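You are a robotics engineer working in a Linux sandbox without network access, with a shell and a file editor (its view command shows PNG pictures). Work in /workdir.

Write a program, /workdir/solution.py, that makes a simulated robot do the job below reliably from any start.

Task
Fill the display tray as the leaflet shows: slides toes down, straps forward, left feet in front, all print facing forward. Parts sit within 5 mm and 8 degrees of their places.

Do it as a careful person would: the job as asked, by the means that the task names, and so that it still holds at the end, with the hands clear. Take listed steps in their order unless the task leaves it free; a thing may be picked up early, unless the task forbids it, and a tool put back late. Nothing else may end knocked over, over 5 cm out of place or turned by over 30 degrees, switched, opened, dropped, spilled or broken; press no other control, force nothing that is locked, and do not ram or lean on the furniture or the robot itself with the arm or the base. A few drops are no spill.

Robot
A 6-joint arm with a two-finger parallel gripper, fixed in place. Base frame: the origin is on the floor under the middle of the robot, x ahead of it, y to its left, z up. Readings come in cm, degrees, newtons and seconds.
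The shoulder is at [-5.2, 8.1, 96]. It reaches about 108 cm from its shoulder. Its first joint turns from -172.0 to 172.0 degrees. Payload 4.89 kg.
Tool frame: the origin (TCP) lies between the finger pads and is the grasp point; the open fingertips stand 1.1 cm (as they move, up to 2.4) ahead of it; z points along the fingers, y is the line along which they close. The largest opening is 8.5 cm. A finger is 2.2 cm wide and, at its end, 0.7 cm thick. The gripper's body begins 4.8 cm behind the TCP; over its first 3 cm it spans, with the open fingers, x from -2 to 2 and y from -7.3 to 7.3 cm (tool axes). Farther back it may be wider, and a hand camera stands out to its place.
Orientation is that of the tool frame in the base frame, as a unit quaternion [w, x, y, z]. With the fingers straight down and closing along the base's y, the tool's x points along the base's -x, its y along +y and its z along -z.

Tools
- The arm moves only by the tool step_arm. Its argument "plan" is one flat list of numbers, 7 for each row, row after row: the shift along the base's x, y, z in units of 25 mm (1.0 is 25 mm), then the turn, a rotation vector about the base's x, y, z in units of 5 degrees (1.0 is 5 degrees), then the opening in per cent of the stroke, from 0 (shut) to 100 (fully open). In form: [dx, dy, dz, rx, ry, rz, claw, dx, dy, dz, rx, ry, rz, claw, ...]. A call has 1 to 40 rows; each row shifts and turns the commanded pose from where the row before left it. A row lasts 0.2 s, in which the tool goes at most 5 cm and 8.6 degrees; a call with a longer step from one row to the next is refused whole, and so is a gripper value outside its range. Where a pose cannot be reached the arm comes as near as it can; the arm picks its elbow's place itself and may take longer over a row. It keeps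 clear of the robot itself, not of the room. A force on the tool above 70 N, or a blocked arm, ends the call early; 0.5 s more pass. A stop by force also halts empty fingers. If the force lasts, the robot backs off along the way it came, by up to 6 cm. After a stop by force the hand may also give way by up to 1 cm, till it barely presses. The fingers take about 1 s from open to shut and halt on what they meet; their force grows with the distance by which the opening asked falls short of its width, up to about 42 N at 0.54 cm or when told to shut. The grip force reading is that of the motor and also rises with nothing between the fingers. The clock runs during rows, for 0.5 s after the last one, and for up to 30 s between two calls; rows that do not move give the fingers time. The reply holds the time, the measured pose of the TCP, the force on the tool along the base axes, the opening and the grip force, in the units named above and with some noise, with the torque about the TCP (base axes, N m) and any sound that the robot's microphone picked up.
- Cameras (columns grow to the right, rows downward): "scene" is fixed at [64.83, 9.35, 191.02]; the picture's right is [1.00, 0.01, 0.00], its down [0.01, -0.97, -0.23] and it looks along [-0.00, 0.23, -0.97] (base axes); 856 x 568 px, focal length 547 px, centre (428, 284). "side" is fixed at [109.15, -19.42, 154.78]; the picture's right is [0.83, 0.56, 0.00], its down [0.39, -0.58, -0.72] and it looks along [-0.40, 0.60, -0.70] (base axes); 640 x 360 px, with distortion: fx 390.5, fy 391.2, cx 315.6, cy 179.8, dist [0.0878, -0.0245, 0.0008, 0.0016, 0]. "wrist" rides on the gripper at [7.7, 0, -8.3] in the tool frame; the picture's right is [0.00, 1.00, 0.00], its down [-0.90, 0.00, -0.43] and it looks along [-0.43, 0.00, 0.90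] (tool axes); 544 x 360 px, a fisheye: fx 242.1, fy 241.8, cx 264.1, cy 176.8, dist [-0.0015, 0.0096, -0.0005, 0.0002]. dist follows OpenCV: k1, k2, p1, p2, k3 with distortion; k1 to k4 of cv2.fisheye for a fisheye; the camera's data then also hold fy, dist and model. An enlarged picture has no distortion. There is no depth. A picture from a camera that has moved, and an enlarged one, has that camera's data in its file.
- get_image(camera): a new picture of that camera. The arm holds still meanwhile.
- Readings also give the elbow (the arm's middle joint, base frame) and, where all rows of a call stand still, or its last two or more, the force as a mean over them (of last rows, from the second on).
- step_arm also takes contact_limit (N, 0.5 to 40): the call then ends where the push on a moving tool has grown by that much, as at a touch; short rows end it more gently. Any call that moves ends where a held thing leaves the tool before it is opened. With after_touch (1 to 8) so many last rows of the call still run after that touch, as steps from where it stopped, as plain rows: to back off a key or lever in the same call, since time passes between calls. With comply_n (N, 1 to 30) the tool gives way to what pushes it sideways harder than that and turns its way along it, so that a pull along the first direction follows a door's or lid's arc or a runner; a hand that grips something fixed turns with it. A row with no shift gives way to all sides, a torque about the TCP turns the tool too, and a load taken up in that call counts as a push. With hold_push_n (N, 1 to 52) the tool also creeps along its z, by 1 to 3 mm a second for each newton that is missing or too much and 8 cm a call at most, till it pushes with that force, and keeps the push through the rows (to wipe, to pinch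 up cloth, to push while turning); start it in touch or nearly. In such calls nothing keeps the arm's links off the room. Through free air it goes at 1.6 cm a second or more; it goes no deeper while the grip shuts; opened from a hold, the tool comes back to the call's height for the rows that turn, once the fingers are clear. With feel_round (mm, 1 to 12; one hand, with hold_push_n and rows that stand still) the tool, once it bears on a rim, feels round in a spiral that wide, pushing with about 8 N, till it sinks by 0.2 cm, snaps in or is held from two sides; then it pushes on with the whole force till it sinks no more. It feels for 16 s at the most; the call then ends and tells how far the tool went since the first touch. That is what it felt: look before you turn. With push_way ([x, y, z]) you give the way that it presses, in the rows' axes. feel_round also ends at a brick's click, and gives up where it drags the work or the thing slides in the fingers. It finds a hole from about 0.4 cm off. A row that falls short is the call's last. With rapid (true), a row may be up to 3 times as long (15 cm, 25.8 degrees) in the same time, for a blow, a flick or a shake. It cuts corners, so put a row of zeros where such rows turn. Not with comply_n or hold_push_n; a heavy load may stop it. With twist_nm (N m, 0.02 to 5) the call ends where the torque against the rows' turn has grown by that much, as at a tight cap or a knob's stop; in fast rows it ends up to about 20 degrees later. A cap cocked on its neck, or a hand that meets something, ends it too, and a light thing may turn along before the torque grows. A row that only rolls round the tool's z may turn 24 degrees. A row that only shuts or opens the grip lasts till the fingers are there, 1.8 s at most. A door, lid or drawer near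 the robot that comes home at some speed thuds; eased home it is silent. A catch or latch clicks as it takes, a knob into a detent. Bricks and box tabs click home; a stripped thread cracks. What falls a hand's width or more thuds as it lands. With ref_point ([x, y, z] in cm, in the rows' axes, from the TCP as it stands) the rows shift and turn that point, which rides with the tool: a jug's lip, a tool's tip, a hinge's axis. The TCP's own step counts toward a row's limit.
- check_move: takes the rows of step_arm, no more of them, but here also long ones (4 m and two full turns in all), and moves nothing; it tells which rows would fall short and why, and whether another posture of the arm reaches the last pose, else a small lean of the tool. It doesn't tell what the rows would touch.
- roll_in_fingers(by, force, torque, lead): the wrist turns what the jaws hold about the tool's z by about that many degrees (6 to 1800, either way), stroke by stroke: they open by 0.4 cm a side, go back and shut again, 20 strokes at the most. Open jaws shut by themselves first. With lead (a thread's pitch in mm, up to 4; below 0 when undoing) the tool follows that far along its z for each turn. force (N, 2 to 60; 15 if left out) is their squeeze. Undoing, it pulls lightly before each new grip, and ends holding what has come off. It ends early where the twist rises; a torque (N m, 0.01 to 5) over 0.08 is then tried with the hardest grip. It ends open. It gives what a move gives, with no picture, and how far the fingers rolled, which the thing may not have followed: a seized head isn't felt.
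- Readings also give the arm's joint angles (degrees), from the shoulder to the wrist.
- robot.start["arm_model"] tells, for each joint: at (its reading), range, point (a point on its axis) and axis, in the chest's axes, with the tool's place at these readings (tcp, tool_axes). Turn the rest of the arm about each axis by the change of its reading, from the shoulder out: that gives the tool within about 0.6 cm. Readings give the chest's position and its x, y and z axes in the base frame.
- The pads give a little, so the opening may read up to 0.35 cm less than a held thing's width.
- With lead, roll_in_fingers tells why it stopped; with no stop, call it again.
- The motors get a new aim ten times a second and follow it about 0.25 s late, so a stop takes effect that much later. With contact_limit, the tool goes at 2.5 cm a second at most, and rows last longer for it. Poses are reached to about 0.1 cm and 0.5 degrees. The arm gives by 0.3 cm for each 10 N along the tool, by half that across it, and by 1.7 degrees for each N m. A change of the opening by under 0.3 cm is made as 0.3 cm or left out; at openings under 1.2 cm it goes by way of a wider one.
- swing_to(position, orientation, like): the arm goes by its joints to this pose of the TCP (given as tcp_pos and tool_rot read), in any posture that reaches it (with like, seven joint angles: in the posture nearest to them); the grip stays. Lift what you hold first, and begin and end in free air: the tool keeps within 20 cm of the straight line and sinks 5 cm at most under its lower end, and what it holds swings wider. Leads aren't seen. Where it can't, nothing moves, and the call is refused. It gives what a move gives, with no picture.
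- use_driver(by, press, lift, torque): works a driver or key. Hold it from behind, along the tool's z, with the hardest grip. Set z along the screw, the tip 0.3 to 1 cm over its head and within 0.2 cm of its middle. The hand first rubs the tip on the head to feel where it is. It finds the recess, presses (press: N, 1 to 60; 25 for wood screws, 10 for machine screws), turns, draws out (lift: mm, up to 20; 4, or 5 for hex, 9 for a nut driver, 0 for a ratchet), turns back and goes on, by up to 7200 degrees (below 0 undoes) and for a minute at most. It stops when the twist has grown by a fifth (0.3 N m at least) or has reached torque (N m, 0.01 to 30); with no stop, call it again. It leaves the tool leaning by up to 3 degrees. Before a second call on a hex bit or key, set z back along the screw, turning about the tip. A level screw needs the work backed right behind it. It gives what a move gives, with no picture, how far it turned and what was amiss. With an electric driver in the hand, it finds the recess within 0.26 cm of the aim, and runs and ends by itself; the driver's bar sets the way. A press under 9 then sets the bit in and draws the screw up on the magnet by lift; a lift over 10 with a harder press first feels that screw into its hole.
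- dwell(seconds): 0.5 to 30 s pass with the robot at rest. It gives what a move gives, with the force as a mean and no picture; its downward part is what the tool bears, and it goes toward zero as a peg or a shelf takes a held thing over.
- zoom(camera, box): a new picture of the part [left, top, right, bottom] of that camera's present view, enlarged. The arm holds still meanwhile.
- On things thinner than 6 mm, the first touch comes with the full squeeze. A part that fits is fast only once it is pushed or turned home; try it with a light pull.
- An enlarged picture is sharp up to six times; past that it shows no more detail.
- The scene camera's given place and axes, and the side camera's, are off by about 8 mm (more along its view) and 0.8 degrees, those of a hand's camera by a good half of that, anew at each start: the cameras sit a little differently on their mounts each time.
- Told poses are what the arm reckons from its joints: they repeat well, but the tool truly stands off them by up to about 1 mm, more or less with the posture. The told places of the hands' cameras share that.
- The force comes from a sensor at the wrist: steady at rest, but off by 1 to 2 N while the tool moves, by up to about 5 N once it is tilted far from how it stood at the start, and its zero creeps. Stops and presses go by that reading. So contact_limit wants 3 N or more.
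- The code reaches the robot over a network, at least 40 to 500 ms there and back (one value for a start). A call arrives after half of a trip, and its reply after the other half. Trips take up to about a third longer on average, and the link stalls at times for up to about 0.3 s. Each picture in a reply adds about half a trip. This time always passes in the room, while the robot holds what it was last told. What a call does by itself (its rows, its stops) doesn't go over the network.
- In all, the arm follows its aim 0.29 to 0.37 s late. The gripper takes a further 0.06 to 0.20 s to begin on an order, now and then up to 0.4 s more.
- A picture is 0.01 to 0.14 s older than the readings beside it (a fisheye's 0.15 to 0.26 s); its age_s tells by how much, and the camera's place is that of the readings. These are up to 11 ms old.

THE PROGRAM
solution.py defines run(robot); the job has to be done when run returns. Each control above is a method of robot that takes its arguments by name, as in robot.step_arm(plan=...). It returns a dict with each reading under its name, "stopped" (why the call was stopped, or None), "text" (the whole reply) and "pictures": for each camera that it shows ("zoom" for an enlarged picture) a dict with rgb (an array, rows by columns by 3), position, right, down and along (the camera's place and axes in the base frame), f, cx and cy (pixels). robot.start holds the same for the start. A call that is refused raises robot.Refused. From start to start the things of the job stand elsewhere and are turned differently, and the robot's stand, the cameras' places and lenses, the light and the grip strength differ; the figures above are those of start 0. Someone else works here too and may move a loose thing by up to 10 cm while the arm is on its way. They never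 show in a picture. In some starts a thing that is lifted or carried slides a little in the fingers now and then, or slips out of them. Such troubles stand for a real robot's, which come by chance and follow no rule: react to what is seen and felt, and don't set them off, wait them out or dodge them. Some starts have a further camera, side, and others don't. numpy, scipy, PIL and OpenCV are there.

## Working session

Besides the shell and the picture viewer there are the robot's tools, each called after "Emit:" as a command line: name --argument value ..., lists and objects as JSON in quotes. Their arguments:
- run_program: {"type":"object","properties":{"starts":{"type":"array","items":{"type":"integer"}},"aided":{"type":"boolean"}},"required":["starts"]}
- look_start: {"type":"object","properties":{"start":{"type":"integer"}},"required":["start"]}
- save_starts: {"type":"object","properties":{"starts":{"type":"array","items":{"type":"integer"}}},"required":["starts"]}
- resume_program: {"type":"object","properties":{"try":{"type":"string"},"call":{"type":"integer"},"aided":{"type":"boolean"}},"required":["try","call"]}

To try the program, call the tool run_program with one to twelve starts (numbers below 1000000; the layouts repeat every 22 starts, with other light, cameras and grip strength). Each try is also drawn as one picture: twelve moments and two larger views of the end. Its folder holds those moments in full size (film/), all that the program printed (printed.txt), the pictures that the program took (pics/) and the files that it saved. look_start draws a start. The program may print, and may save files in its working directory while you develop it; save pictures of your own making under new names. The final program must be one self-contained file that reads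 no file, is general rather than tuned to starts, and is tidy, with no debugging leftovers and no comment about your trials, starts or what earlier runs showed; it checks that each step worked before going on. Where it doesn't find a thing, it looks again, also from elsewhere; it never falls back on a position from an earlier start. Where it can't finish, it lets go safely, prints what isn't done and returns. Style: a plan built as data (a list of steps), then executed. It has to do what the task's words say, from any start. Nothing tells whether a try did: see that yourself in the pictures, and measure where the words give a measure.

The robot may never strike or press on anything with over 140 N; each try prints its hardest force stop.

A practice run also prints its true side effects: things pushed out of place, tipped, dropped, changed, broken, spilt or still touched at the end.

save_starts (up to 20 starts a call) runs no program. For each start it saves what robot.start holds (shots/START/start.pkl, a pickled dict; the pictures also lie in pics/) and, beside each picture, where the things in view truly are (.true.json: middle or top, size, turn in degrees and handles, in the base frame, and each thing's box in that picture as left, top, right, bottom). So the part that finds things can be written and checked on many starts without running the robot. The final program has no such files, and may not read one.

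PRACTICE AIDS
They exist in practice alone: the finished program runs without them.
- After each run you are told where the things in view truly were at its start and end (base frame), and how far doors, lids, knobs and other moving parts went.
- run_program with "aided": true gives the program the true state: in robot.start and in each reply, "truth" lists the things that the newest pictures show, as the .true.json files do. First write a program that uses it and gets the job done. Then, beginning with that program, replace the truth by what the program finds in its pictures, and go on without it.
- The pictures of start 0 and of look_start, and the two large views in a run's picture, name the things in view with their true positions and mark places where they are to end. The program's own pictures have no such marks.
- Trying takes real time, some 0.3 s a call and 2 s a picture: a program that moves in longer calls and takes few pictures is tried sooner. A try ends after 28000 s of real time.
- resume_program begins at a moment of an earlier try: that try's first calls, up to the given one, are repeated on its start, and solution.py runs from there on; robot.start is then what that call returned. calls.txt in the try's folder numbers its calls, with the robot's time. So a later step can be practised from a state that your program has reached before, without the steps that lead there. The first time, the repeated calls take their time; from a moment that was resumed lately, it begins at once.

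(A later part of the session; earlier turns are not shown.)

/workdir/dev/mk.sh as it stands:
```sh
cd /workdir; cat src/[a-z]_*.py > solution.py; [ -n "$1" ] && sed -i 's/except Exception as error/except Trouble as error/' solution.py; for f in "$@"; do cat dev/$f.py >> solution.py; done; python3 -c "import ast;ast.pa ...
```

```bash
cd /workdir && sed -n 1,450p src/e_parts.py
```

```text
# ---------------------------------------------------------------------------------------- the tray

def yaw_of(pose):
    return bearing(pose[:3, 0])


def on_table(pose):
    return shift(*at(pose)[:2], TABLE) @ turn(Z, yaw_of(pose))


def face_grip(x, depth, flip=0, lean=0, tilt=0):
    """The tool's pose on an upright flat thing, with the pads on its faces, depth under its top.

    The tool leans within the thing's plane, and tilts out of it.
    """
    tool = shift(x, 0, -depth) @ DOWN @ turn(Z, flip) @ shift(z=-fingertip(0.3))
    return about((x, 0, 0.9 - depth), turn(Y, lean) @ turn(X, tilt)) @ tool


def hook_grip(x, depth, flip, lean, tilt):
    """A tilted grip and its opening: one fingertip comes down on the card's face, and the other passes its edge."""
    sine, cosine = abs(np.sin(np.radians(tilt))), np.cos(np.radians(tilt))
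    bite, extra = depth / cosine**0.75, max(0, abs(tilt) - 35) / 22
    gap = 1.7 + (bite - 0.5) * sine + extra
    tip = shift(0, -np.sign(tilt) * extra / 2, 0.3 * sine - bite / 2 * cosine)
    tool = tip @ DOWN @ turn(Z, flip) @ shift(z=-fingertip(gap))
    return shift(x, 0, -bite / 2) @ turn(Y, lean) @ turn(X, tilt) @ tool, gap


def tipped(pose, pivot, grip, spare=0.5):
    """The pose of an upright thing, tipped forward about a point as far as the arm's reach asks."""
    poses = [pose @ about(pivot, turn(X, angle)) for angle in range(40)]
    return next((pose for pose in poses if solve_arm(pose @ grip)[1] >= spare), poses[-1])


class Tray(Thing):
    def __init__(self, cell):
        super().__init__(cell, *TRAY_WALLS)

    def look(self, azimuth, pitch, distance, radius, roll=0.0, spot=(0, 0, RIM)):
        return self.cell.look(apply(self.pose, spot), yaw_of(self.pose) + 90 + azimuth, pitch, distance, radius, roll)

    def sight(self, view):
        """Take the tray's rough pose from a wide view. Returns whether it shows there."""
        view.camera.balance([view])
        middle = at(view.pose) + view.pose[:3, 2] * (TABLE - at(view.pose)[2]) / view.pose[2, 2]
        (score, pose), = scan([view], TRAY_PATTERN, middle, 55, bearing(outward(middle)) + np.arange(-180, 0, 4), 0.6)
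        self.locate(pose)
        return score > 0.4

    def calibrate(self):
        """Learn from several views of the tray how the hand's camera is mounted. Returns the views if they fit."""
        camera = self.cell.wrist
        views = [self.look(azimuth, pitch, distance, 20, roll) for azimuth, pitch, distance, roll in
                 ((0, 35, 36, 0), (0, 5, 32, 0), (0, 12, 32, -80), (-70, 35, 32, 0), (70, 35, 32, 0))]
        camera.balance(views)
        (_, pose), = scan(views, TRAY_PATTERN, at(self.pose), 12, yaw_of(self.pose) + np.arange(-20, 21, 2), 0.3)
        error = np.zeros(6)

        def placing(values, view):
            return inv(view.told @ nudge(error + values[6:])) @ pose @ nudge(values)

        for cues, reaches in ((tray_outline, (1.5, 1, 0.6, 0.4, 0.3)), (tray_rim, (0.25, 0.2, 0.15, 0.1, 0.1, 0.1))):
            numbers, share = adjust(views, cues, placing, ON_TABLE + (0.5, 0.5, 0.9, 0.6, 0.6, 0.6), reaches)
            pose, error = pose @ nudge(numbers), error + numbers[6:]
        self.locate(pose)
        if share > 0.45:
            camera.error = error
            return views

    def track(self, *views):
        """Bring the pose up to date. Returns False if the tray is not about where it was."""
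        riders = [thing for thing in self.cell.things if thing.base in (self, self.cell.arm)]
        boxes = [box for thing in riders for box in thing.boxes(self.pose)]
        rough = fit(views, unhidden(tray_outline, boxes), self.pose, (0.5, 0.5, 0, 0, 0, 2), (0.8, 0.5, 0.3))[0]
        pose, share = max((fit(views, unhidden(tray_rim, boxes), start, (0.2, 0.2, 0, 0, 0, 1), (0.25, 0.15, 0.1, 0.1))
                           for start in (self.pose, rough)), key=share_of)
        if share > 0.3:
            self.locate(pose)
        return share > 0.3

    def find(self):
        """Look where the tray was last seen, then round that place from other sides."""
        if self.track(self.look(0, 5, 30, 19)):
            return
        last = self.pose
        for azimuth in (0, 40, -40):
            views = [self.look(azimuth, pitch, 44, 30) for pitch in (5, 35)]
            for _, pose in scan(views, TRAY_PATTERN, at(last), 22, yaw_of(last) + np.arange(-46, 47, 2), 0.3, 2):
                self.locate(fit(views, tray_outline, pose, ON_TABLE, (1.5, 1, 0.6))[0])
                if self.track(self.look(0, 5, 30, 19)):
                    return
                self.locate(last)
        raise Trouble("the tray is not to be found")

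    def views(self, angles, distance, radius, spot=(0, 0, RIM)):
        """Views of a spot of the tray, with the tray's pose brought up to date."""
        for _ in range(2):
            views = [self.look(*pair, distance, radius, spot=spot) for pair in angles]
            if self.track(*views):
                break
            self.find()
        return views

    def drag(self, way):
        """Take the tray by its front wall and slide it over the table."""
        cell, wall = self.cell, shift(0, WALL / 2 - TRAY_Y, RIM) @ face_grip(0, 2.2)
        cell.travel(shift(z=5) @ self.pose @ wall, 2.4)
        if not self.track(cell.snap(apply(self.pose, (0, 0, RIM)), 25)) or cell.lower(self.pose @ wall) > 0.5:
            raise Trouble("the fingers did not get onto the tray's wall")
        cell.arm.grip(0)
        cell.go(straight(cell.arm.pose, shift(*way) @ cell.arm.pose, 0.4))
        self.locate(shift(*way) @ self.pose)
        cell.arm.grip(2.4)
        cell.rise(6)
        self.find()


# --------------------------------------------------------------------------------------- the parts

SLANTS = [(0, np.eye(4))] + [(angle, turn(axis, angle)) for angle in (25, -25, 50, -50, 65, -65) for axis in (X, Y)]


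@dataclass(eq=False)
class Hold:
    """A way to take a part: the tool's pose in the part's frame, the opening, and the part's width there."""
    pose: np.ndarray
    gap: float
    width: float = 0.3
    cost: float = 0.0


class Part(Thing):
    """A thing that is found, taken, put on its seat and looked at there.

    One that has fallen, or is not found where it should be, is astray: it is sought in any pose,
    and picked up by whichever of its holds the hand has room for.
    """

    stages = ()                                  # paths of (height over the seat, aim behind it), each after a look
    aims = ((0, 0), (0, 0), (-0.1, 0), (0.1, 0))  # further behind and aside, try by try
    pace = 0.5                                   # of each row on these paths
    release = 1.5                                # by how much the fingers open there
    ends = (-1, 0.5)                             # between which heights over its end the last path has to stop
    tolerance = (0.45, 0.45, 0.5, 7, 7, 7)       # along and about its own axes
    least_share = 0.33                           # of its edges, that has to show on the seat
    lyings = (np.eye(4),)                        # how it may be laid on the table, the best way first
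    caution = 0                                  # how much more the last bit of room round the fingers counts
    firmness = 6                                 # N with which the fingers may push aside what is close beside it
    sag = 1.2                                    # how much higher than planned the table may keep the fingers

    def __init__(self, cell, name, seat, *bounds):
        super().__init__(cell, *bounds)
        self.name, self.tray, self.seat = name, cell.tray, seat
        self.middle = (self.bounds.min((0, 1)) + self.bounds.max((0, 1))) / 2
        self.home = self.hold = None             # where it stood when it was taken, and by which hold
        self.ready = False                       # whether it can go to its seat as it is held
        self.tare = 0.0                          # what the wrist felt before it took the part
        self.astray = self.done = False
        self.tried = []                          # tool poses that it was sought with in vain, or picked up with astray

    @property
    def grip(self):
        return inv(self.local)

    @property
    def target(self):
        return self.tray.pose @ self.seat

    def locate(self, pose, base=None, astray=False):
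        super().locate(pose, base)
        self.astray = astray

    def ease(self):
        return 0.0

    def advance(self):
        """Take the next step toward the seat. Returns whether the part sits well."""
        if self.astray:
            self.rescue()
        elif self.base is None:
            self.take()
        elif self.base is not self.tray and self.ready:
            self.put()
        elif self.base is not self.tray:
            self.set_down()
        elif not self.sits() and not self.astray:
            self.mend()
        return self.done

    def find(self):
        """Look where the part was last seen, then wider and from other sides."""
        if self.pose is not None and self.examine(self.pose):
            return
        for views in self.cell.lookouts(self):
            if any(self.examine(pose) for pose in self.candidates(views)):
                return
        self.astray = self.pose is not None
        raise Trouble("it is not to be found")

    def in_sight(self, cues, pose):
        """The cues, without what other things hide of the part at this pose."""
        return unhidden(cues, self.cell.obstacles(self, seen_from=pose))

    def approach(self, tool, gap):
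        """Come in along the fingers, gently."""
        arm, start = self.cell.arm, drawn_in(tool @ shift(z=-5), 0.5)
        self.cell.travel(start, gap)
        self.tare = arm.load()
        arm.follow(straight(start, tool, 0.5), touch=self.firmness)
        if norm(at(arm.pose) - at(tool)) > 0.6:
            arm.follow(straight(arm.pose, start, 1.0))
            raise Trouble("the fingers met something on their way to it")

    def seize(self, hold, ready):
        self.hold, self.ready = hold, ready
        self.locate(self.pose, self.cell.arm)
        self.cell.arm.grip(0)

    def goal(self, height, behind=0.0, aside=0.0):
        """The tool's pose that has the held part this far over and behind its seat, and along its own x."""
        return shift(*(height * Z + behind * self.tray.pose[:3, 1])) @ self.target @ shift(aside) @ self.grip

    @property
    def entry(self):
        return self.goal(*self.stages[0][0])

    def bring(self):
        self.cell.travel(drawn_in(self.entry, 0.5))

    def put(self):
        """Lower the part to its seat. Where it catches, lift it, look again and aim a little differently."""
        self.bring()
        for aim in self.aims:
            if all(self.feed(stage, *aim) for stage in self.stages):
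                return self.let_go(self.target, self.tray)
            self.back_out()
        self.ready = False
        raise Trouble("it catches on its way in")

    def back_out(self):
        self.cell.rise(max(0, (at(self.entry) - at(self.cell.arm.pose))[2]), 1.0)

    def feed(self, stage, further, aside):
        self.align()
        start, *path = (self.goal(height, behind + further, aside) for height, behind in stage)
        self.cell.arm.settle(start)
        low, high = self.ends if stage is self.stages[-1] else Part.ends
        return low < self.cell.lower(*path, step=self.pace) < high

    def let_go(self, pose, base=None):
        self.cell.arm.grip(self.hold.width + self.release)
        self.locate(pose, base)
        self.cell.rise(6.5)

    def judge(self, views):
        """Measure the part on its seat, and note whether it sits well. Returns its pose and the share that shows."""
        pose, share = self.measure(views)
        error = inv(self.target) @ pose
        self.done = share > self.least_share and all(abs(np.r_[at(error), rotation_vector(error)]) < self.tolerance)
        return pose, share

    def sits(self):
        """Look at the part on its seat, and tell whether it sits well."""
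        spot = np.maximum(at(self.seat), (-99, -99, RIM))
        pose, share = self.judge(self.tray.views(self.checks, 28, 18, spot))
        if self.done or share > (0.7 if self.astray else self.least_share):
            self.locate(pose, self.tray)
        else:
            self.locate(self.pose, astray=True)
        return self.done

    def seize_seated(self):
        hold = max(self.mendings, key=lambda hold: reachable(self.pose @ hold.pose, 0))
        self.approach(self.pose @ hold.pose, hold.gap)
        self.seize(hold, True)

    def mend(self):
        """Lift out a part that is only nearly seated, to put it in again."""
        self.seize_seated()
        self.cell.rise(self.stages[0][0][0], 1.0)

    def rescue(self):
        """See whether the part has fallen onto its seat or back to where it stood. If not, seek it and pick it up."""
        def near(pose):
            return pose is not None and norm((at(pose) - at(self.pose))[:2]) < 8

        if near(self.target):
            self.sits()
        if not self.astray or near(self.home) and self.examine(self.home):
            return
        self.tray.find()
        self.hunt()
        if self.lies_well() and self.examine(on_table(self.pose)):
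            return
        hold, tool = self.best_hold()
        self.tried.append(tool)
        self.approach(tool, hold.gap)
        self.pick_up(hold)

    def pick_up(self, hold):
        self.seize(hold, False)
        self.cell.rise(4, 0.5)

    def lies_well(self):
        return False

    def hunt(self):
        """Find the part round the place where it was lost, however it lies."""
        cell, size = self.cell, norm(self.bounds.max((0, 1)) - self.middle)
        seeds = [shift(z=-share * self.height_at(self.pose)) @ self.pose for share in (0, 0.4, 0.8, 1.2)]
        spot = np.r_[apply(self.pose, self.middle)[:2], TABLE + 5]
        flips = [about(self.middle, turn(*flip)) for flip in ((X, 0), (X, 180), (Y, 180), (Z, 180), (Y, 90), (Y, -90))]
        boxes = cell.obstacles(self)
        decoys = [box for part in cell.parts.values() if part is not self and part.pose is not None
                  and self.colour and part.colour == self.colour for box in part.boxes()] + cell.leaflet.boxes()
        for azimuths, distance, radius in (((-100, -45, 0, 45, 100), 40, 24), ((-70, 0, 20, 70), 48, 40)):
            wide = cell.look_about(spot, azimuths, 40, distance, radius)
            for rough in Hunt(self.appearance, wide, boxes, decoys).best(seeds, 2):
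                views = cell.look_about(apply(rough, self.middle), (80, 10, 0, -80), 42, 20 + size, 3 + 1.2 * size)
                hunt = Hunt(self.appearance, views, boxes, decoys)
                poses = hunt.best([rough @ flip for flip in flips], 3)
                fits = [fit(views, self.in_sight(self.loose_cues, pose), pose, (1, 1, 1, 8, 8, 8))
                        for pose in [rough, *poses[1:]] + [poses[0] @ flip for flip in flips]]
                pose, share = max(fits, key=lambda item: item[1] + hunt.score(item[0][None])[0])
                if share > (0.45 if hunt.score(pose[None])[0] > 0.1 else 0.9):
                    return self.locate(pose, astray=True)
        raise Trouble("it is not to be found")

    def leaves_room(self, grip, gap):
        """Whether the open hand stays clear of the part itself."""
        balls = hand_balls(gap)
        return all(distance_to(apply(grip, balls[:, :3]), [(np.eye(4), *box) for box in self.bounds]) > balls[:, 3])

    def times_tried(self, tool):
        return sum(norm(at(tool) - at(other)) < 3 and tool[:3, 2] @ other[:3, 2] > 0.9 for other in self.tried)

    def costs(self):
        return [hold.cost for hold in self.holds]

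    def best_hold(self):
        """The hold for which the hand has most room, and the tool's pose for it."""
        def worth(room):
            return room + self.caution * min(room, 0.3)

        cell, options = self.cell, []
        for hold, cost in zip(self.holds, self.costs()):
            tool = self.pose @ hold.pose
            if tool[2, 2] > -0.25 or not reachable(tool) or (rise := dip(tool, hold.gap, hold.width)) > self.sag:
                continue
            tool = shift(z=rise) @ tool
            options.append((cost + 0.6 * (1 + tool[2, 2]) + 0.3 * rise + 0.5 * self.times_tried(tool), hold, tool))
        best = (-99, None, None)
        for cost, hold, tool in sorted(options, key=lambda option: option[0]):
            way = [(pose, hold.gap) for pose in (tool, tool @ shift(z=-2.5), tool @ shift(z=-5))]
            way += [(tool, gap) for gap in span(hold.width, hold.gap, 0.8)[:-1]]
            room = 0.8
            for pose, gap in way + [(shift(z=4) @ way[2][0], hold.gap)]:
                if worth(room) - cost > best[0]:
                    room = min(room, cell.room(drawn_in(pose, 0.5), gap, self))
            if room > -0.6 and worth(room) - cost > best[0]:
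                best = (worth(room) - cost, hold, tool)
        if best[1] is None:
            raise Trouble("the hand has no room to take it")
        return best[1:]

    def laid(self, grip):
        """The (cost, pose) of each way to lay the part down from this grip; from a slanting one it topples flat."""
        ways = [(3 * rank + abs(angle) / 70, slant @ lying @ shift(*-self.middle))
                for rank, lying in enumerate(self.lyings) for angle, slant in SLANTS]
        return [(cost, pose) for cost, pose in ways if (pose @ grip)[2, 2] < -0.3 and apply(pose @ grip, CAMERA)[2] > 3]

    def footings(self):
        return self.cell.bare_spots(self)

    def suits_next_hold(self, spot):
        return True

    def rest(self):
        """A pose on bare table in which the hand can leave the part."""
        spots = self.footings()
        spots = sorted(spots[::1 + len(spots) // 600], key=self.suits_next_hold, reverse=True)
        for (_, laid), spot in product(self.laid(self.grip), spots):
            pose = shift(z=-self.height_at(spot @ laid)) @ spot @ laid
            rise = dip(pose @ self.grip, self.hold.gap)
            if rise < 1.5 and self.cell.room(shift(z=rise) @ pose @ self.grip, self.hold.gap) > 1.5:
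                return shift(z=rise) @ pose
        raise Trouble("there is no room to lay it down")

    def lay(self, pose):
        cell = self.cell
        cell.travel(drawn_in(shift(z=4) @ pose @ self.grip, 0.5))
        cell.lower(pose @ self.grip, limit=4)
        self.open_and_leave(pose)

    def open_and_leave(self, pose):
        arm = self.cell.arm
        arm.grip(self.hold.gap)
        self.locate(pose)
        self.cell.go([drawn_in(tool, 0.5) for tool in straight(arm.pose, arm.pose @ shift(z=-6), 1.5)])


class Upright(Part):
    """A flat part that stands upright in a holder and is pinched by its faces."""

    checks = ((0, 5), (25, 45))
    play = (0.05, 0.2, 0.05, 0, 0.3, 0.5)        # how far it may seem to lie off its grip

    def __init__(self, cell, name, seat, holder, *bounds):
        super().__init__(cell, name, seat, *bounds)
        self.holder, self.half, self.height = holder, self.bounds[..., 0].max(), -self.bounds[..., 2].min()

    def take(self):
        self.find()
        cell, grip, self.home = self.cell, self.usual.pose, self.pose
        fingers = at(grip @ shift(z=fingertip(0.3)))
        cell.travel(tipped(shift(z=4.5) @ self.pose, fingers, grip) @ grip, self.usual.gap)
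        view = cell.snap(at(self.pose), 9)
        pose, share = fit([view], self.cues, self.pose, (0.1, 0.5, 0, 0, 0, 1), (0.4, 0.3, 0.2, 0.12))
        if share < 0.4:
            raise Trouble("it has moved")
        if cell.lower(tipped(pose, fingers, grip) @ grip) > 0.5:
            raise Trouble("the fingers met something over it")
        self.locate(tipped(pose, (0, -1.8, TABLE - at(pose)[2]), grip, 1.3))
        cell.go(straight(cell.arm.pose, self.pose @ grip, 0.5, 1.5))
        self.seize(self.usual, True)
        cell.go(straight(cell.arm.pose, cell.arm.pose @ shift(z=-3), 1.0))

    def seize(self, hold, ready):
        """Pads on its faces turn the part square to themselves, and bring it to the middle."""
        super().seize(hold, ready)
        if hold.width < 1:
            axis = np.cross(self.local[:3, 1] * np.sign(self.local[1, 1]), Y)
            self.local = about((0, 0, 1.5), turn(unit(axis), np.degrees(np.arcsin(norm(axis))))) @ self.local
            self.local[1, 3] = 0

    def align(self):
        """Measure the held part and the tray in one picture, so that the camera's errors cancel."""
        view = self.cell.snap(at(self.pose) - self.height * Z, 30)
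        if not self.tray.track(view):
            raise Trouble("the tray has moved")
        local, share = fit([view], self.held_cues, self.local, self.play, (0.3, 0.2, 0.12, 0.08), held=True)
        self.local = local if share > 0.4 else self.local


# --------------------------------------------------------------------------------------- the cards

class Card(Upright):
```

```bash
cd /workdir && sed -n 451,900p src/e_parts.py
```

```text
    LEANS, TILTS = (0, 25, -25, 45, -45), (0, 18, -18, 35, -35, 50, -50)
    colour, caution, sag, ends = None, 3, 0.15, (-1, 3)
    aims = ((0, 0), (0, 0.25), (0, -0.25), (-0.1, 0), (0.1, 0))

    def __init__(self, cell, name, seat, holder, ring, slots, front=None):
        half, _, bottom = ring[2]
        super().__init__(cell, name, seat, holder, ((-half, -0.2, bottom), (half, 0.2, 0)))
        self.appearance, self.loose_cues = card_appearance(ring, slots, front), card_cues(ring, slots, bool(front))
        self.footprint, self.mendings = (2 * half + 2, 5), [self.usual]

    @property
    def least_share(self):
        """One edge of a card that has fallen flat on the tray can look like the top of a seated one."""
        return 0.7 if self.astray else 0.47

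    def stand(self, pose):
        self.locate(pose)
        self.holder.locate(on_table(pose))

    def measure(self, views):
        return fit(views, self.seated_cues, self.target, (0.5, 0.5, 0.5, 4, 4, 4))

    def rim(self, side):
        """The middle of the edge this many degrees round from the top, half its length, and the way across."""
        half, across = (self.half, self.height) if side % 180 == 0 else (self.height / 2, 2 * self.half)
        return shift(z=-self.height / 2) @ turn(Y, side) @ shift(z=across / 2), half, across

    @cached_property
    def holds(self):
        holds = []
        for side in (0, 90, -90, 180):
            rim, half, _ = self.rim(side)
            places = [(x, depth) for depth in (1.9, 1.0) for x in span(depth - half, half - depth, 2 + half / 8)]
            for (x, depth), flip, lean, tilt in product(places, (0, 180), self.LEANS, self.TILTS):
                pose, gap = hook_grip(x, depth, flip, lean, tilt)
                cost = abs(side) / 400 + abs(x) / 50 + abs(lean) / 300 + abs(tilt) / 70 + (1.9 - depth) / 3
                if self.leaves_room(rim @ pose, gap):
                    holds.append(Hold(rim @ pose, gap, cost=cost))
        return holds

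    def jam(self):
        """The card's lowest corner and, if it stands a little askew between the tray's walls, by how much."""
        corner = min(self.points(99), key=lambda point: apply(self.pose, point)[2])
        x, y, z = self.pose[2, :3]
        skew = (np.degrees(np.arctan2(x, z)) + 45) % 90 - 45
        inside = all(abs(apply(inv(self.tray.pose) @ self.pose, corner)) < (TRAY_X + 0.3, TRAY_Y, RIM))
        return corner, skew * (inside and abs(y) < 0.35 and abs(skew) < 12)

    def costs(self):
        """A jammed card is taken near its high end."""
        pull = 0.5 if self.jam()[1] else 0
        return [hold.cost - pull * at(self.pose @ hold.pose)[2] for hold in self.holds]

    def pick_up(self, hold):
        """Push a jammed card plumb before lifting it. If something else comes up with a card, put both back."""
        cell, pose, (corner, skew) = self.cell, self.pose, self.jam()
        arm, start = cell.arm, cell.arm.pose
        most = self.tare + CARD_WEIGHT * 2 * self.half * self.height + 1.3
        self.seize(hold, False)
        if skew:
            cell.lower(self.pose @ about(corner, turn(Y, skew)) @ self.grip, limit=15)
        for height in (2, 2 + max(0, self.height_at(pose) - self.height_at(self.pose))):
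            cell.rise(height, 0.5)
            if overloaded := arm.load() > most:
                break
        if overloaded or arm.width > hold.width + 0.2:
            self.put_back(start)

    def put_back(self, tool):
        self.cell.lower(tool, limit=8)
        self.open_and_leave(self.pose)
        self.astray = True
        raise Trouble("something else came up with it")

    def held_side(self):
        """The edge over which the fingers reach."""
        def remoteness(side):
            tool = inv(self.rim(side)[0]) @ self.grip @ shift(z=fingertip(0.3))
            return 3 * tool[2, 2] - at(tool)[2] + abs(side) / 100
        return min((0, 90, -90, 180), key=remoteness)

    def stand_down(self, stand, grips):
        """Lower the held card, posed as stand, onto a footing where the hand has room for these grips. Returns that."""
        cell, body = self.cell, apply(stand, self.points(2))
        tools, boxes = [stand @ grip for grip in (self.grip, *grips)], cell.obstacles(self.holder)
        for least, spot in product((2, 0.8), self.footings()):
            if (all(cell.room(shift(z=z) @ spot @ tool, 2.5) > least for tool in tools for z in (0, 7))
                    and distance_to(apply(spot, body), boxes).min() > 0.4):
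                cell.travel(shift(z=7) @ spot @ tools[0])
                for ground in (spot, on_table(spot)):
                    if (left := cell.lower(shift(z=-0.5) @ ground @ tools[0], limit=9)) > 0.2:
                        break
                if left > 5:
                    raise Trouble("it met something over the table")
                return ground
        raise Trouble("there is no room to stand it")

    def set_down(self):
        """Stand the card on the table and slide the loosened fingers along its edge: to the corner that is nearer
        the top or, on the top edge, to the usual hold."""
        if self.symmetric and self.local[1, 1] < 0:
            self.local = self.local @ turn(Z, 180)
        cell, side = self.cell, self.held_side()
        rim, half, across = self.rim(side)
        flip, way = 180 * (self.local[1, 1] < 0), -np.sign(side)
        x, depth = (way * (half - 1.4), 2.1) if side else self.pinch
        level, askew, final = (rim @ face_grip(x, depth, flip, *angles) for angles in ((0, 0), (0, 32), (45 * way, 0)))
        path, stand = straight(self.grip, level, 0.8, 4), shift(z=across) @ inv(rim)
        spot = self.stand_down(stand, [level, askew, final])
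        cell.arm.grip(1.3)
        self.locate(spot @ stand, astray=True)
        cell.go([self.pose @ tool for tool in path])
        cell.arm.grip(2.5)
        cell.go(straight(cell.arm.pose, self.pose @ askew, 0.8, 4))
        self.locate(spot @ shift(self.sight_standing(spot, stand)) @ stand, astray=True)
        cell.go(straight(cell.arm.pose, self.pose @ final, 0.8, 4))
        self.seize(self.usual, not side)
        cell.rise(3)

    def sight_standing(self, spot, stand):
        """How far along its lower edge the card stands from the spot. It may lean between the open fingers."""
        view = self.cell.snap(apply(self.cell.arm.pose, (4, 0, 6)), 12)
        local = inv(view.pose) @ spot

        def fitted(guess):
            numbers, share = adjust([view], self.loose_cues, lambda values, _: local @ nudge(guess + values) @ stand,
                                    (0.7, 0.4, 0, 3, 0, 3), (0.7, 0.5, 0.3, 0.2, 0.12, 0.12))
            return share, guess[0] + numbers[0]

        share, offset = max(map(fitted, grid(span(-2, 2, 0.8), [0], [0], (-4, 0, 4), [0], [0])))
        return offset if share > 0.4 else 0


class Divider(Card):
    symmetric, pace = True, 0.25
    play = (0.05, 0.2, 0.05, 0.7, 0.3, 0.7)

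    def __init__(self, cell, name, seat, holder, half, slots):
        super().__init__(cell, name, seat @ shift(z=FLOOR + DIVIDER_HEIGHT), holder,
                         card_ring(half, DIVIDER_HEIGHT, 0), slots)
        self.cues, self.seated_cues = divider_cues(half), divider_cues(half, 2)

    def examine(self, pose):
        views = [self.cell.look(at(pose) - Z, yaw_of(pose) + azimuth, *rest) for azimuth, *rest in self.looks]
        (_, pose), = scan(views, divider_pattern(self.half), at(pose), 1.6, yaw_of(pose) + span(-4, 4, 0.5), 0.07)
        pose = pose @ shift(z=STAND + self.height)
        pose, share = fit(views, self.in_sight(self.cues, pose), pose, (1, 1, 0, 0, 0, 3), (0.5, 0.3, 0.2, 0.12, 0.12))
        if share > 0.6:
            self.stand(pose)
        return share > 0.6

    def held_cues(self, eye):
        return [("hues", outline([corners((-self.half, -0.15, -self.height), (self.half, 0.15, 0))], eye))]

    def feed(self, stage, *aim):
        if stage is self.stages[0]:
            self.square()
        return super().feed(stage, *aim)

    def square(self):
        """Press the lower edge onto a corner of the tray, to set right a card that has turned in the fingers."""
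        self.align()
        tool = self.tray.pose @ self.squaring @ shift(z=RIM + self.height) @ self.grip
        self.cell.travel(drawn_in(shift(z=2.8) @ tool, 0.5))
        press = straight(self.cell.arm.pose, shift(z=-0.65) @ tool, self.pace)
        self.cell.arm.follow(press + 4 * press[-1:] + press[::-3], touch=20)
        self.bring()

    def back_out(self):
        """A card that is wedged takes the tray with it."""
        tool = self.cell.arm.pose
        super().back_out()
        if not self.tray.track(self.cell.snap(at(self.pose) - self.height * Z, 30)):
            self.put_back(tool)


class LongDivider(Divider):
    looks = ((90, 40, 27, 17), (90, 0, 27, 17))
    pinch = (3.4, 2.5)
    usual = Hold(face_grip(*pinch), 2.5)
    stages = ([(11.4, 0), (6.6, 0)], [(6.6, 0), (-0.1, 0)])
    squaring = shift(3.05, -2.1) @ turn(Z, 20)
    tolerance = (0.45, 0.45, 0.5, 5, 1.5, 1.5)

    def __init__(self, cell, name, stand):
        super().__init__(cell, name, shift(0, DIVIDER_Y), stand, LONG, LONG_SLOTS)

    def rescue(self):
        """Nothing keeps this card plumb in the tray, so it is put in anew even if it has fallen onto its seat."""
        super().rescue()
        if self.done:
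            self.done = False
            self.mend()

    def footings(self):
        """While the slides fill the table, the card is best stood across the top of its holder."""
        top = self.holder.pose @ shift(z=HOLDER_HEIGHT)
        return [top @ turn(Z, flip + angle) for angle in (10, -10, 20, -20) for flip in (0, 180)] + super().footings()

    def candidates(self, views):
        found = scan(views, divider_pattern(LONG), at(self.tray.pose), 35, np.arange(180), 0.14, 3)
        return [pose @ turn(Z, 0 if pose[:3, 1] @ outward(at(pose)) > 0 else 180) @ shift(z=STAND + self.height)
                for _, pose in found]


class ShortDivider(Divider):
    looks = ((-80, 35, 24, 11), (0, 5, 22, 11))
    pinch = (-2.5, 2.2)
    usual = Hold(face_grip(*pinch), 1.8)
    stages = ([(11.4, 0), (-0.1, 0)],)

    def __init__(self, cell, name, column, rack):
        super().__init__(cell, name, shift(column * COLUMN, DIVIDER_Y) @ turn(Z, 90), rack, SHORT, SHORT_SLOTS)
        self.in_rack = shift(0, -column * RACK_PITCH, STAND + DIVIDER_HEIGHT)
        self.squaring = shift(10.6 * (column or 1), -2.95) @ turn(Z, 90 - 45 * (column or 1))

    def racked(self):
        return [part for part in self.cell.parts.values()
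                if isinstance(part, ShortDivider) and part.base is None and (part is self or not part.astray)]

    def candidates(self, views):
        pattern = divider_pattern(SHORT, [at(part.in_rack)[1] for part in self.racked()])
        yaws = yaw_of(self.tray.pose) + np.arange(-10, 150, 2)
        return [pose @ self.in_rack for _, pose in scan(views, pattern, at(self.tray.pose), 60, yaws, 0.14, 3)]

    def stand(self, pose):
        self.holder.locate(pose @ inv(self.in_rack))
        for part in self.racked():
            part.locate(self.holder.pose @ part.in_rack)


class Header(Card):
    symmetric, colour, pinch = False, "red", (0, 2.8)
    usual = Hold(face_grip(*pinch), 4.0)
    cues = seated_cues = held_cues = staticmethod(header_cues)
    tolerance = (0.45, 0.7, 0.45, 5, 3, 3)
    stages = ([(8, -0.4), (2.3, -0.4)], [(5.0, 0.12), (-0.7, 0.12)])
    aims, ends = ((0, 0), (-0.15, 0), (0.15, 0), (0, 0.25), (0, -0.25)), (0.15, 3.5)

    def __init__(self, cell, name, stand):
        super().__init__(cell, name, shift(0, SLOT_Y, SLOT_FLOOR + HEADER_HEIGHT), stand,
                         card_ring(HEADER, HEADER_HEIGHT, 1.3), [], HEADER_FRONT)

    def candidates(self, views):
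        found = scan(views, HEADER_PATTERN, at(self.tray.pose), 40, yaw_of(self.tray.pose) + np.arange(-70, 70, 2), 0.3)
        return [pose @ shift(z=STAND + self.height) for _, pose in found]

    def examine(self, pose):
        views = [self.cell.look(at(pose) - 5 * Z, yaw_of(pose) + azimuth, pitch, 34, 19)
                 for azimuth, pitch in ((75, 50), (110, 25))]
        (_, pose), = scan(views, HEADER_PATTERN, at(pose), 3, yaw_of(pose) + span(-6, 6, 1), 0.2)
        pose = pose @ shift(z=STAND + self.height)
        pose, share = fit(views, self.in_sight(self.cues, pose), pose, (1, 1, 0.1, 2, 0, 4),
                          (1, 0.7, 0.5, 0.3, 0.2, 0.12))
        if share > 0.55:
            self.stand(pose)
        return share > 0.55

    def reached(self, foot, spare=0.5):
        """The tool's pose that has the card's lower edge at foot, with the card tipped as far as the reach asks."""
        return tipped(foot @ shift(z=self.height), -self.height * Z, self.grip, spare) @ self.grip

    def goal(self, *aim):
        return self.reached(super().goal(*aim) @ self.local @ shift(z=-self.height))

    def feed(self, stage, *aim):
        """The card first touches the wall in front of its slot. That shows how far it has slid in the fingers."""
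        fed = super().feed(stage, *aim)
        if stage is self.stages[-1]:
            return fed
        slid = at(inv(self.target) @ self.pose)[2] - (RIM - SLOT_FLOOR)
        if touched := not fed and slid < 2.3:
            self.local = self.local @ shift(z=-slid)
        return touched

    def back_out(self):
        self.bring()

    def bring(self):
        """Lift the card and come in from behind, over the back wall."""
        end = self.target @ shift(0, 0.2, 8.8 - self.height)
        foot = self.pose @ shift(z=-self.height)
        beside, behind, _ = apply(inv(end), at(foot))
        if behind < -2 or abs(beside) > 25:
            foot = end @ shift(0, 4, 2)
            self.cell.travel(self.reached(foot, 0.8))
        start = shift(z=at(foot)[2] - TABLE) @ on_table(foot)
        above = shift(z=max(0, at(end)[2] - at(start)[2])) @ start
        self.cell.go([self.reached(foot, 0.8) for foot in straight(start, above, 1.5) + straight(above, end, 1.5, 3)])


# --------------------------------------------------------------------------------------- the clips

def cross_hold(place, width, tilt, flip):
    """The fingers close along the x of a place, and reach a little past it. The tool is tilted about that line."""
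    return Hold(place @ turn(X, tilt) @ DOWN @ turn(Z, 90 + flip) @ shift(z=0.6 - fingertip(width)), width + 1.4, width)


class Rail(Thing):
    """The clips sit in a row on its blade, with the star at the right end."""

    def __init__(self, cell):
        super().__init__(cell, ((-14, -2, 0), (14, 2, 1)), ((-14, -0.4, 0), (14, 0.4, CLIP_ON_RAIL)))

    def inspect(self):
        """Look along the rail, and lay it through the clips. Returns the view, and their rough poses by colour."""
        view = self.cell.look(at(self.pose) + 3 * Z, yaw_of(self.pose) + 90, 45, 26, 19)
        yaws = yaw_of(self.pose) + span(-24, 24, 6)
        found = {colour: pose for colour in (*COLUMNS, "red") for score, pose in
                 scan([view], clip_pattern(colour), at(self.pose), 16, yaws, 0.15) if score > 0.6}
        if "red" in found:
            ways = [-apply(inv(found["red"]), at(pose)) for pose in found.values()]
            way = max((way for way in ways if way[0] > 8 and abs(bearing(way)) < 15), key=norm, default=X)
            self.locate(found["red"] @ turn(Z, bearing(way)) @ shift(-2 * RAIL_PITCH))
        return view, found


class Clip(Upright):
    usual = Hold(face_grip(0, 0.75), 2.4, 0.7)
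    mendings = [cross_hold(shift(z=0.55 - CLIP_BLOCK), 2 * CLIP_HALF, 0, flip) for flip in (0, 180)]
    # Where, and how wide, it is taken when it lies astray. It can go to its seat from the first place only.
    places = [(shift(z=-0.7), 2 * CLIP_HALF), (shift(z=-2), 2 * CLIP_HALF), (shift(z=-1.5) @ turn(Z, 90), 0.7)]
    places += [(shift(x, 0, -1.5) @ turn(Y, 90), 3) for x in (-0.7, 0.7)]
    stages = ([(3.4, -0.3), (2.15, -0.3), (2.15, 0.12), (1.3, 0.12)],)
    checks, ends, release, firmness = ((0, 50),), (-1, 0.3), 0.6, 12
    play, tolerance = (0.04, 0.2, 0.6, 0, 6, 1), (0.45, 0.45, 0.35, 7, 7, 7)
    lyings, footprint = (turn(X, -90), turn(Y, 180) @ turn(X, -90)), (10, 10)

    def __init__(self, cell, name, colour, seat, rail):
        body = np.vstack(clip_parts(colour))
        super().__init__(cell, name, seat @ shift(z=CLIP_BLOCK), rail, (body.min(0), body.max(0)))
        self.colour, self.appearance = colour, clip_appearance(colour)
        self.cues = self.loose_cues = clip_cues(colour)

    def candidates(self, views):
        yaws = yaw_of(self.tray.pose) + np.arange(-90, 90, 10)
        (_, star), = scan(views, clip_pattern("red"), at(self.tray.pose), 45, yaws, 0.2)
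        self.holder.locate(star @ shift(-2 * RAIL_PITCH))
        return [star @ shift(z=CLIP_ON_RAIL)]

    def stand(self, pose):
        self.locate(pose)

    def examine(self, _):
        """Look for the clip along the rail."""
        view, found = self.holder.inspect()
        if (pose := found.get(self.colour)) is None:
            return False
        views = [view, self.cell.look(at(pose) + 4 * Z, yaw_of(pose) + 180, 12, 18, 6)]
        (_, pose), = scan(views, clip_pattern(self.colour), at(pose), 1.5, yaw_of(pose) + span(-9, 9, 3), 0.1)
        pose, share = fit(views, self.cues, pose @ shift(z=CLIP_ON_RAIL), (1, 1, 0, 0, 0, 6),
                          (0.4, 0.3, 0.2, 0.12, 0.12))
        if share > 0.45:
            self.locate(pose)
        return share > 0.45

    def align(self):
        """With any but the usual hold, the camera looks from the front, and can't tell how far off the wall is."""
        if self.hold is not self.usual:
            return
        close = self.cell.snap(at(self.pose) - 2 * Z, 6)
        if not self.tray.track(close, self.cell.snap(at(self.pose), 30)):
            raise Trouble("the tray has moved")
        local, share = fit([close], self.cues, self.local, self.play, (0.7, 0.4, 0.3, 0.2, 0.12, 0.08), held=True)
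        self.local = local if share > 0.4 else self.local

    def measure(self, views):
        """Glare may hide the clip's own colour, so the wall's is used."""
        rough, _ = fit(views, lambda eye: [("blue", CLIP_GAP)], self.target, (0.7, 0, 0.7, 0, 4, 0), (1.4, 0.8, 0.5))
        return fit(views, lambda eye: [("hues", CLIP_GAP)], rough, (0.3, 0, 0.3, 0, 2, 0), (0.4, 0.3, 0.2, 0.12))

    def mend(self):
        """A clip that stays high stands on the strap of the slide behind it. Any other is slid along the wall."""
        if at(self.local)[2] > at(self.seat)[2] + 0.3:
            return self.cell.parts[f"{self.colour} left slide"].push_back()
        self.local[2, 3] = at(self.seat)[2]
        self.seize_seated()
        self.cell.lower(self.goal(0), limit=8)
        self.let_go(self.target, self.tray)

    @cached_property
    def holds(self):
        """At each of its places, from all round. Those that cost nothing need no second grip."""
        holds = []
        for (k, place), tilt, flip in product(enumerate(self.places), range(0, 360, 15), (0, 180)):
            hold = cross_hold(*place, tilt, flip)
            if k == 0 and tilt <= 45 and reachable(self.target @ hold.pose, 2):
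                holds.append(hold)
            elif ways := self.laid(hold.pose):
                holds.append(replace(hold, cost=0.5 + 0.02 * k + 0.4 * ways[0][0]))
        return holds

    def suits_next_hold(self, spot):
        """Whether the hand can come at the top of the lying clip, which it may have to do from either side."""
        tools = [spot @ turn(Z, swing) @ shift(z=1.5) @ self.lyings[0] @ cross_hold(np.eye(4), 4, 45, flip).pose
                 for swing in (-20, 20) for flip in (0, 180)]
        return all(self.cell.room(tool, 5.5) > 1 for tool in tools)

    def seize(self, hold, ready):
        super().seize(hold, ready or hold.cost == 0)

    def set_down(self):
        self.lay(self.rest())
        self.astray = True


class Star(Clip):
    """The header leans either way in its slot, so the star's long leg first pushes it to the back."""

    usual = Hold(face_grip(0, -1.4), 2.4, 0.7)
    mendings, mend = [usual], Part.mend
    places = [(shift(z=STAR_MIDDLE) @ turn(Y, angle), 2 * STAR_RADIUS) for angle in (0, 45, -45)]
    places += [(shift(z=-1.7), 2), (shift(z=STAR_MIDDLE) @ turn(Z, 90), 0.3)]
    stages = ([(3.4, -0.7), (2.15, -0.7), (2.15, 0.45), (1.0, 0.45), (-0.7, 0.15)],)
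    ends, tolerance = (0.3, 1.2), (0.45, 0.7, 0.45, 8, 8, 8)

    def __init__(self, cell, name, rail):
        super().__init__(cell, name, "red", shift(STAR_X, SLOT_Y, SLOT_FLOOR + HEADER_HEIGHT), rail)

    def goal(self, *aim):
        return tipped(super().goal(*aim) @ self.local, -2.2 * Z, self.grip) @ self.grip

    def measure(self, views):
        return fit(views, self.cues, self.target, (0.7, 0.1, 0.7, 0, 4, 0), (1.4, 0.8, 0.5, 0.3, 0.2, 0.12))
```

```bash
cd /workdir && cat src/f_slides.py; grep -n -i "truth\|start [0-9]\|trial\|debug\|print(" solution.py
```

```text
# -------------------------------------------------------------------------------------- the slides

def side_hold(y, tilt, roll, flip, gap, width):
    """Tilted toward the toe and rolled to one side, with the fingers' corners just over the table."""
    axes = turn(Y, roll) @ turn(X, tilt) @ DOWN @ turn(Z, 90 + flip)
    tips = np.vstack([fingertips(gap), fingertips(0.6 * width)])
    pose = axes @ shift(z=-fingertip(0.6 * width))
    return Hold(shift(0, y, 0.3 - apply(pose, tips)[:, 2].min()) @ pose, gap, width)


HEEL_HOLDS = [side_hold(-4.6, tilt, 0, 0, 6.0, 4.3) for tilt in (45, 52, 40)]
CARRY_HOLDS = [side_hold(1.0, tilt, roll, flip, 7.4, 5.55) for roll in (0, 20, -20)
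               for tilt in (0, 15, -15, 30, -30, 40, -40) for flip in (0, 180)]


class Slide(Part):
    """A slide is stood up by its heel. Where the hand can't get at the heel, it is first laid elsewhere."""

    stages = ([(16, -0.35), (4, -0.35), (1.8, 0.08), (-0.1, 0.08)],)
    ends, checks, least_share = (-1, 1.6), ((0, 5), (90, 38)), 0.24
    tolerance = (0.42, 0.7, 0.6, 5.5, 8, 6)
    mendings, footprint = HEEL_HOLDS, (7, 16.5)

    def __init__(self, cell, name, colour, foot):
        seat = shift(COLUMNS[colour], SOLE_Y[foot], FLOOR + 7.45) @ turn(X, -90) @ turn(Y, 180)
        super().__init__(cell, name, seat, ((-2.3, -7.45, 0), (2.3, -1.3, 2)),
                         ((-2.9, -1.3, 0), (2.9, 4.1, 4.8)), ((-2.8, 4.1, 0), (2.8, 7.45, 2.4)))
        self.colour, self.foot, self.appearance = colour, foot, slide_appearance(colour, foot)
        self.cues = self.loose_cues = slide_cues(colour, foot)
        self.spot = None                         # where it is to be laid

    def candidates(self, views):
        found = scan(views, slide_pattern(self.colour), at(self.tray.pose), 60, np.arange(0, 180, 6), 0.4, 3)
        return [pose for score, pose in found if score > 0.5]

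    def examine(self, pose):
        """Look at the slide of this colour that lies there, and read which foot it is."""
        view = self.cell.look_down(at(pose) + 2 * Z, 25, 12)
        (score, pose), = scan([view], slide_pattern(self.colour), at(pose), 4, np.arange(0, 180, 5), 0.3)
        pose, _ = max((fit([view], self.cues, pose @ turn(Z, k), ON_TABLE) for k in (0, 180)), key=share_of)
        match = read_foot(view, pose)
        slide = self.cell.parts[f"{self.colour} {max(match, key=match.get)} slide"]
        if score < 0.6 or match[slide.foot] < 0.55:
            return False
        slide.locate(fit([view], slide.cues, pose, ON_TABLE, (0.3, 0.2, 0.12))[0])
        return slide is self

    def room(self, hold, pose):
        tool = pose @ hold.pose
        room = min(self.cell.room(shift(z=z) @ tool, hold.gap, self) for z in (0, 2.5, 5))
        return min(room, 2) - self.times_tried(tool)

    def ranked(self, holds, pose, least):
        """The holds for which the hand has room, best first."""
        rooms = [min(self.room(hold, pose), 1.2) - 0.01 * k for k, hold in enumerate(holds)]
        return [holds[k] for k in np.argsort(rooms)[::-1] if rooms[k] > least]

    def ease(self):
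        if self.pose is None:
            return -99
        if self.ranked(HEEL_HOLDS, self.pose, 0.5):
            return 2
        return min(1, max(self.room(hold, self.pose) for hold in CARRY_HOLDS))

    def suits(self, spot, holds):
        return any(all(self.room(hold, spot @ turn(Z, swing)) > 1.2 for swing in (-5, 5)) for hold in holds)

    def choose_hold(self):
        """The hold, and the spot to lay the slide on if it can't go to the tray with that hold."""
        for hold in self.ranked(HEEL_HOLDS, self.pose, 0.5):
            return hold, None
        bare = self.cell.bare_spots(self)
        for least, next_holds in product((0.3, -0.3), (HEEL_HOLDS[:1], CARRY_HOLDS[:2])):
            suits = cache(lambda k: self.suits(bare[k], next_holds))
            for hold, k in product(self.ranked(CARRY_HOLDS, self.pose, least), range(len(bare))):
                if suits(k) and self.room(hold, bare[k]) > 0.8:
                    return hold, bare[k]
        self.astray = True
        raise Trouble("the hand has no room to take it")

    def take(self):
        self.find()
        cell, (hold, self.spot) = self.cell, self.choose_hold()
        cell.travel(drawn_in(shift(z=6) @ self.pose @ hold.pose), hold.gap)
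        pose, share = fit([cell.snap(at(self.pose), 12)], self.cues, self.pose, (0.5, 0.5, 0, 0, 0, 3))
        if share < 0.25 or norm(at(pose) - at(self.pose)) > 0.7:
            raise Trouble("it has moved")
        if cell.lower(self.pose @ hold.pose, limit=6) > 0.5:
            self.tried += [self.pose @ hold.pose] * 2
            raise Trouble("the fingers met something over it")
        self.seize(hold, self.spot is None)
        cell.rise(6)
        self.sight()

    def sight(self, radius=12):
        """Measure how the slide, squeezed as it is, lies in the fingers; it may have swung. Returns the view."""
        view = self.cell.snap(apply(self.pose, (0, 1 + radius - 12, 2)), radius)
        squeeze = self.grip @ np.diag([1, self.cell.arm.width / self.hold.width, 1, 1]) @ self.local
        parts = [apply(squeeze, part) for part in SLIDE_PARTS[self.foot]]

        def fitted(swing, spread=(0.2, 0.6, 0.3, 6, 1, 2)):
            start = about((0, 0, 1.2), turn(Y, swing)) @ self.local
            return fit([view], lambda eye: [(self.colour, outline(parts, eye))], start, spread, held=True)

        local, share = fitted(0, (0.2, 0.6, 0.05, 4, 1, 2))
        if share < 0.65:
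            local, share = max(map(fitted, range(-36, 37, 12)), key=share_of)
        if share > 0.5:
            swing, self.local = norm(rotation_vector(local @ self.grip)), local
            if swing > 8:
                self.spot, self.ready = None, self.ready and self.grip[1, 2] > 0.6 and reachable(self.entry)
        return view

    def goal(self, height, behind=0.0, aside=0.0):
        """Near the floor the toe is swung back to the wall. Further forward, the slide would lean, or stop the clip."""
        swing = about((0, -2, 0), turn(X, -2 if height < 3 else 0))
        return super().goal(height, behind, aside) @ self.local @ swing @ self.grip

    def align(self):
        if not self.tray.track(self.sight(20)):
            raise Trouble("the tray has moved")
        if not self.ready:
            raise Trouble("it has swung in the fingers")

    def set_down(self):
        spot, self.spot = self.spot, None
        self.lay(self.rest() if spot is None else spot)

    def push_back(self):
        """Reach under the seated slide's strap with the shut fingers, and push its sole to the wall behind it."""
        fingers = turn(X, 75) @ DOWN @ turn(Z, 90) @ shift(z=-fingertip(0.3))
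        before, behind = (self.target @ shift(0, -0.6, z) @ fingers for z in (2.9, 2.1))
        self.approach(before, 0.3)
        self.cell.lower(behind, limit=6)
        self.cell.go([before, before @ shift(z=-4), before @ shift(z=-8)])

    def lies_well(self):
        return self.pose[2, 2] > 0.97 and at(self.pose)[2] < TABLE + 0.6 and bool(self.ease() > -0.3)

    @cached_property
    def holds(self):
        """Across the heel, the middle and the toe, and across the heel's thickness, from all round."""
        places = [(shift(0, y, 1) @ turn(Y, roll), gap, width, abs(y) / 25 + abs(roll) / 100)
                  for y, gap, width in ((-4.6, 6.0, 4.3), (1.0, 7.4, 5.55), (5.2, 7.2, 5.4)) for roll in (0, 20, -20)]
        places += [(shift(0, -4.8, 1) @ turn(Y, 90), 4.0, 1.9, 0.3)]
        holds = []
        for (place, gap, width, cost), tilt, flip in product(places, range(0, 360, 15), (0, 180)):
            pose = place @ turn(X, tilt) @ DOWN @ turn(Z, 90 + flip) @ shift(z=0.9 - fingertip(width))
            if self.leaves_room(pose, gap) and self.laid(pose):
                holds.append(Hold(pose, gap, width, cost + self.laid(pose)[0][0]))
        return holds

    def measure(self, views):
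        middle = apply(self.seat, (0, 0, 2.36))[:2]

        def cues(eye):
            marks = outline(SLIDE_PARTS[self.foot], eye)
            points, eye = apply(self.seat, marks[:, :3]), apply(self.seat, eye)
            at_rim = points + (eye - points) * np.maximum(RIM - points[:, 2:], 0) / (eye[2] - points[:, 2:])
            return [(self.colour, marks[np.all(abs(at_rim[:, :2] - middle) < (3.1, 2.55), axis=1)])]
        return fit(views, cues, self.target @ shift(z=-0.2), (0.4, 0.3, 0.4, 6, 4, 4), (1, 0.8, 0.5, 0.3, 0.2, 0.12))
609:                trials = self.varied(poses, reach, angle)
610:                gains = self.score(trials, slack) - scores
611:                poses[gains > 0], scores = trials[gains > 0], scores + np.maximum(gains, 0)
744:        return [("hues", np.vstack([outline([body], eye, 0.4), *marks]))] + (header_print(eye) if printed else [])
795:def header_print(eye):
801:    return [("hues", np.vstack([HEADER_TOP, sides[sides[:, 2] < -1.4]]))] + header_print(eye)
2231:            print(f"Stopped ({trouble}). Not done: {', '.join(step[0] for step in PLAN[number:])}.")
2233:    print("The tray is filled.")
```

```bash
cd /workdir && sed -i 's/\btrials\b/variants/g' src/b_vision.py && sh dev/mk.sh && awk 'length>120' solution.py; grep -n "variants" solution.py; tail -12 solution.py; md5sum solution.py; cp -r src old/src_v14; cp solution.py old/solution_v14.py
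```

```text
609:                variants = self.varied(poses, reach, angle)
610:                gains = self.score(variants, slack) - scores
611:                poses[gains > 0], scores = variants[gains > 0], scores + np.maximum(gains, 0)
    ("put right what has shifted", Job.install, RIGHT_FEET + LEFT_FEET + CLIPS + ["header", "star"]),
]


def run(robot):
    job = Job(robot)
    for number, (_, action, arguments) in enumerate(PLAN):
        if trouble := job.persist(action, arguments):
            job.give_up()
            print(f"Stopped ({trouble}). Not done: {', '.join(step[0] for step in PLAN[number:])}.")
            return
    print("The tray is filled.")
c8d4346a32a178c76a254ff4ccfcfec1  solution.py
```

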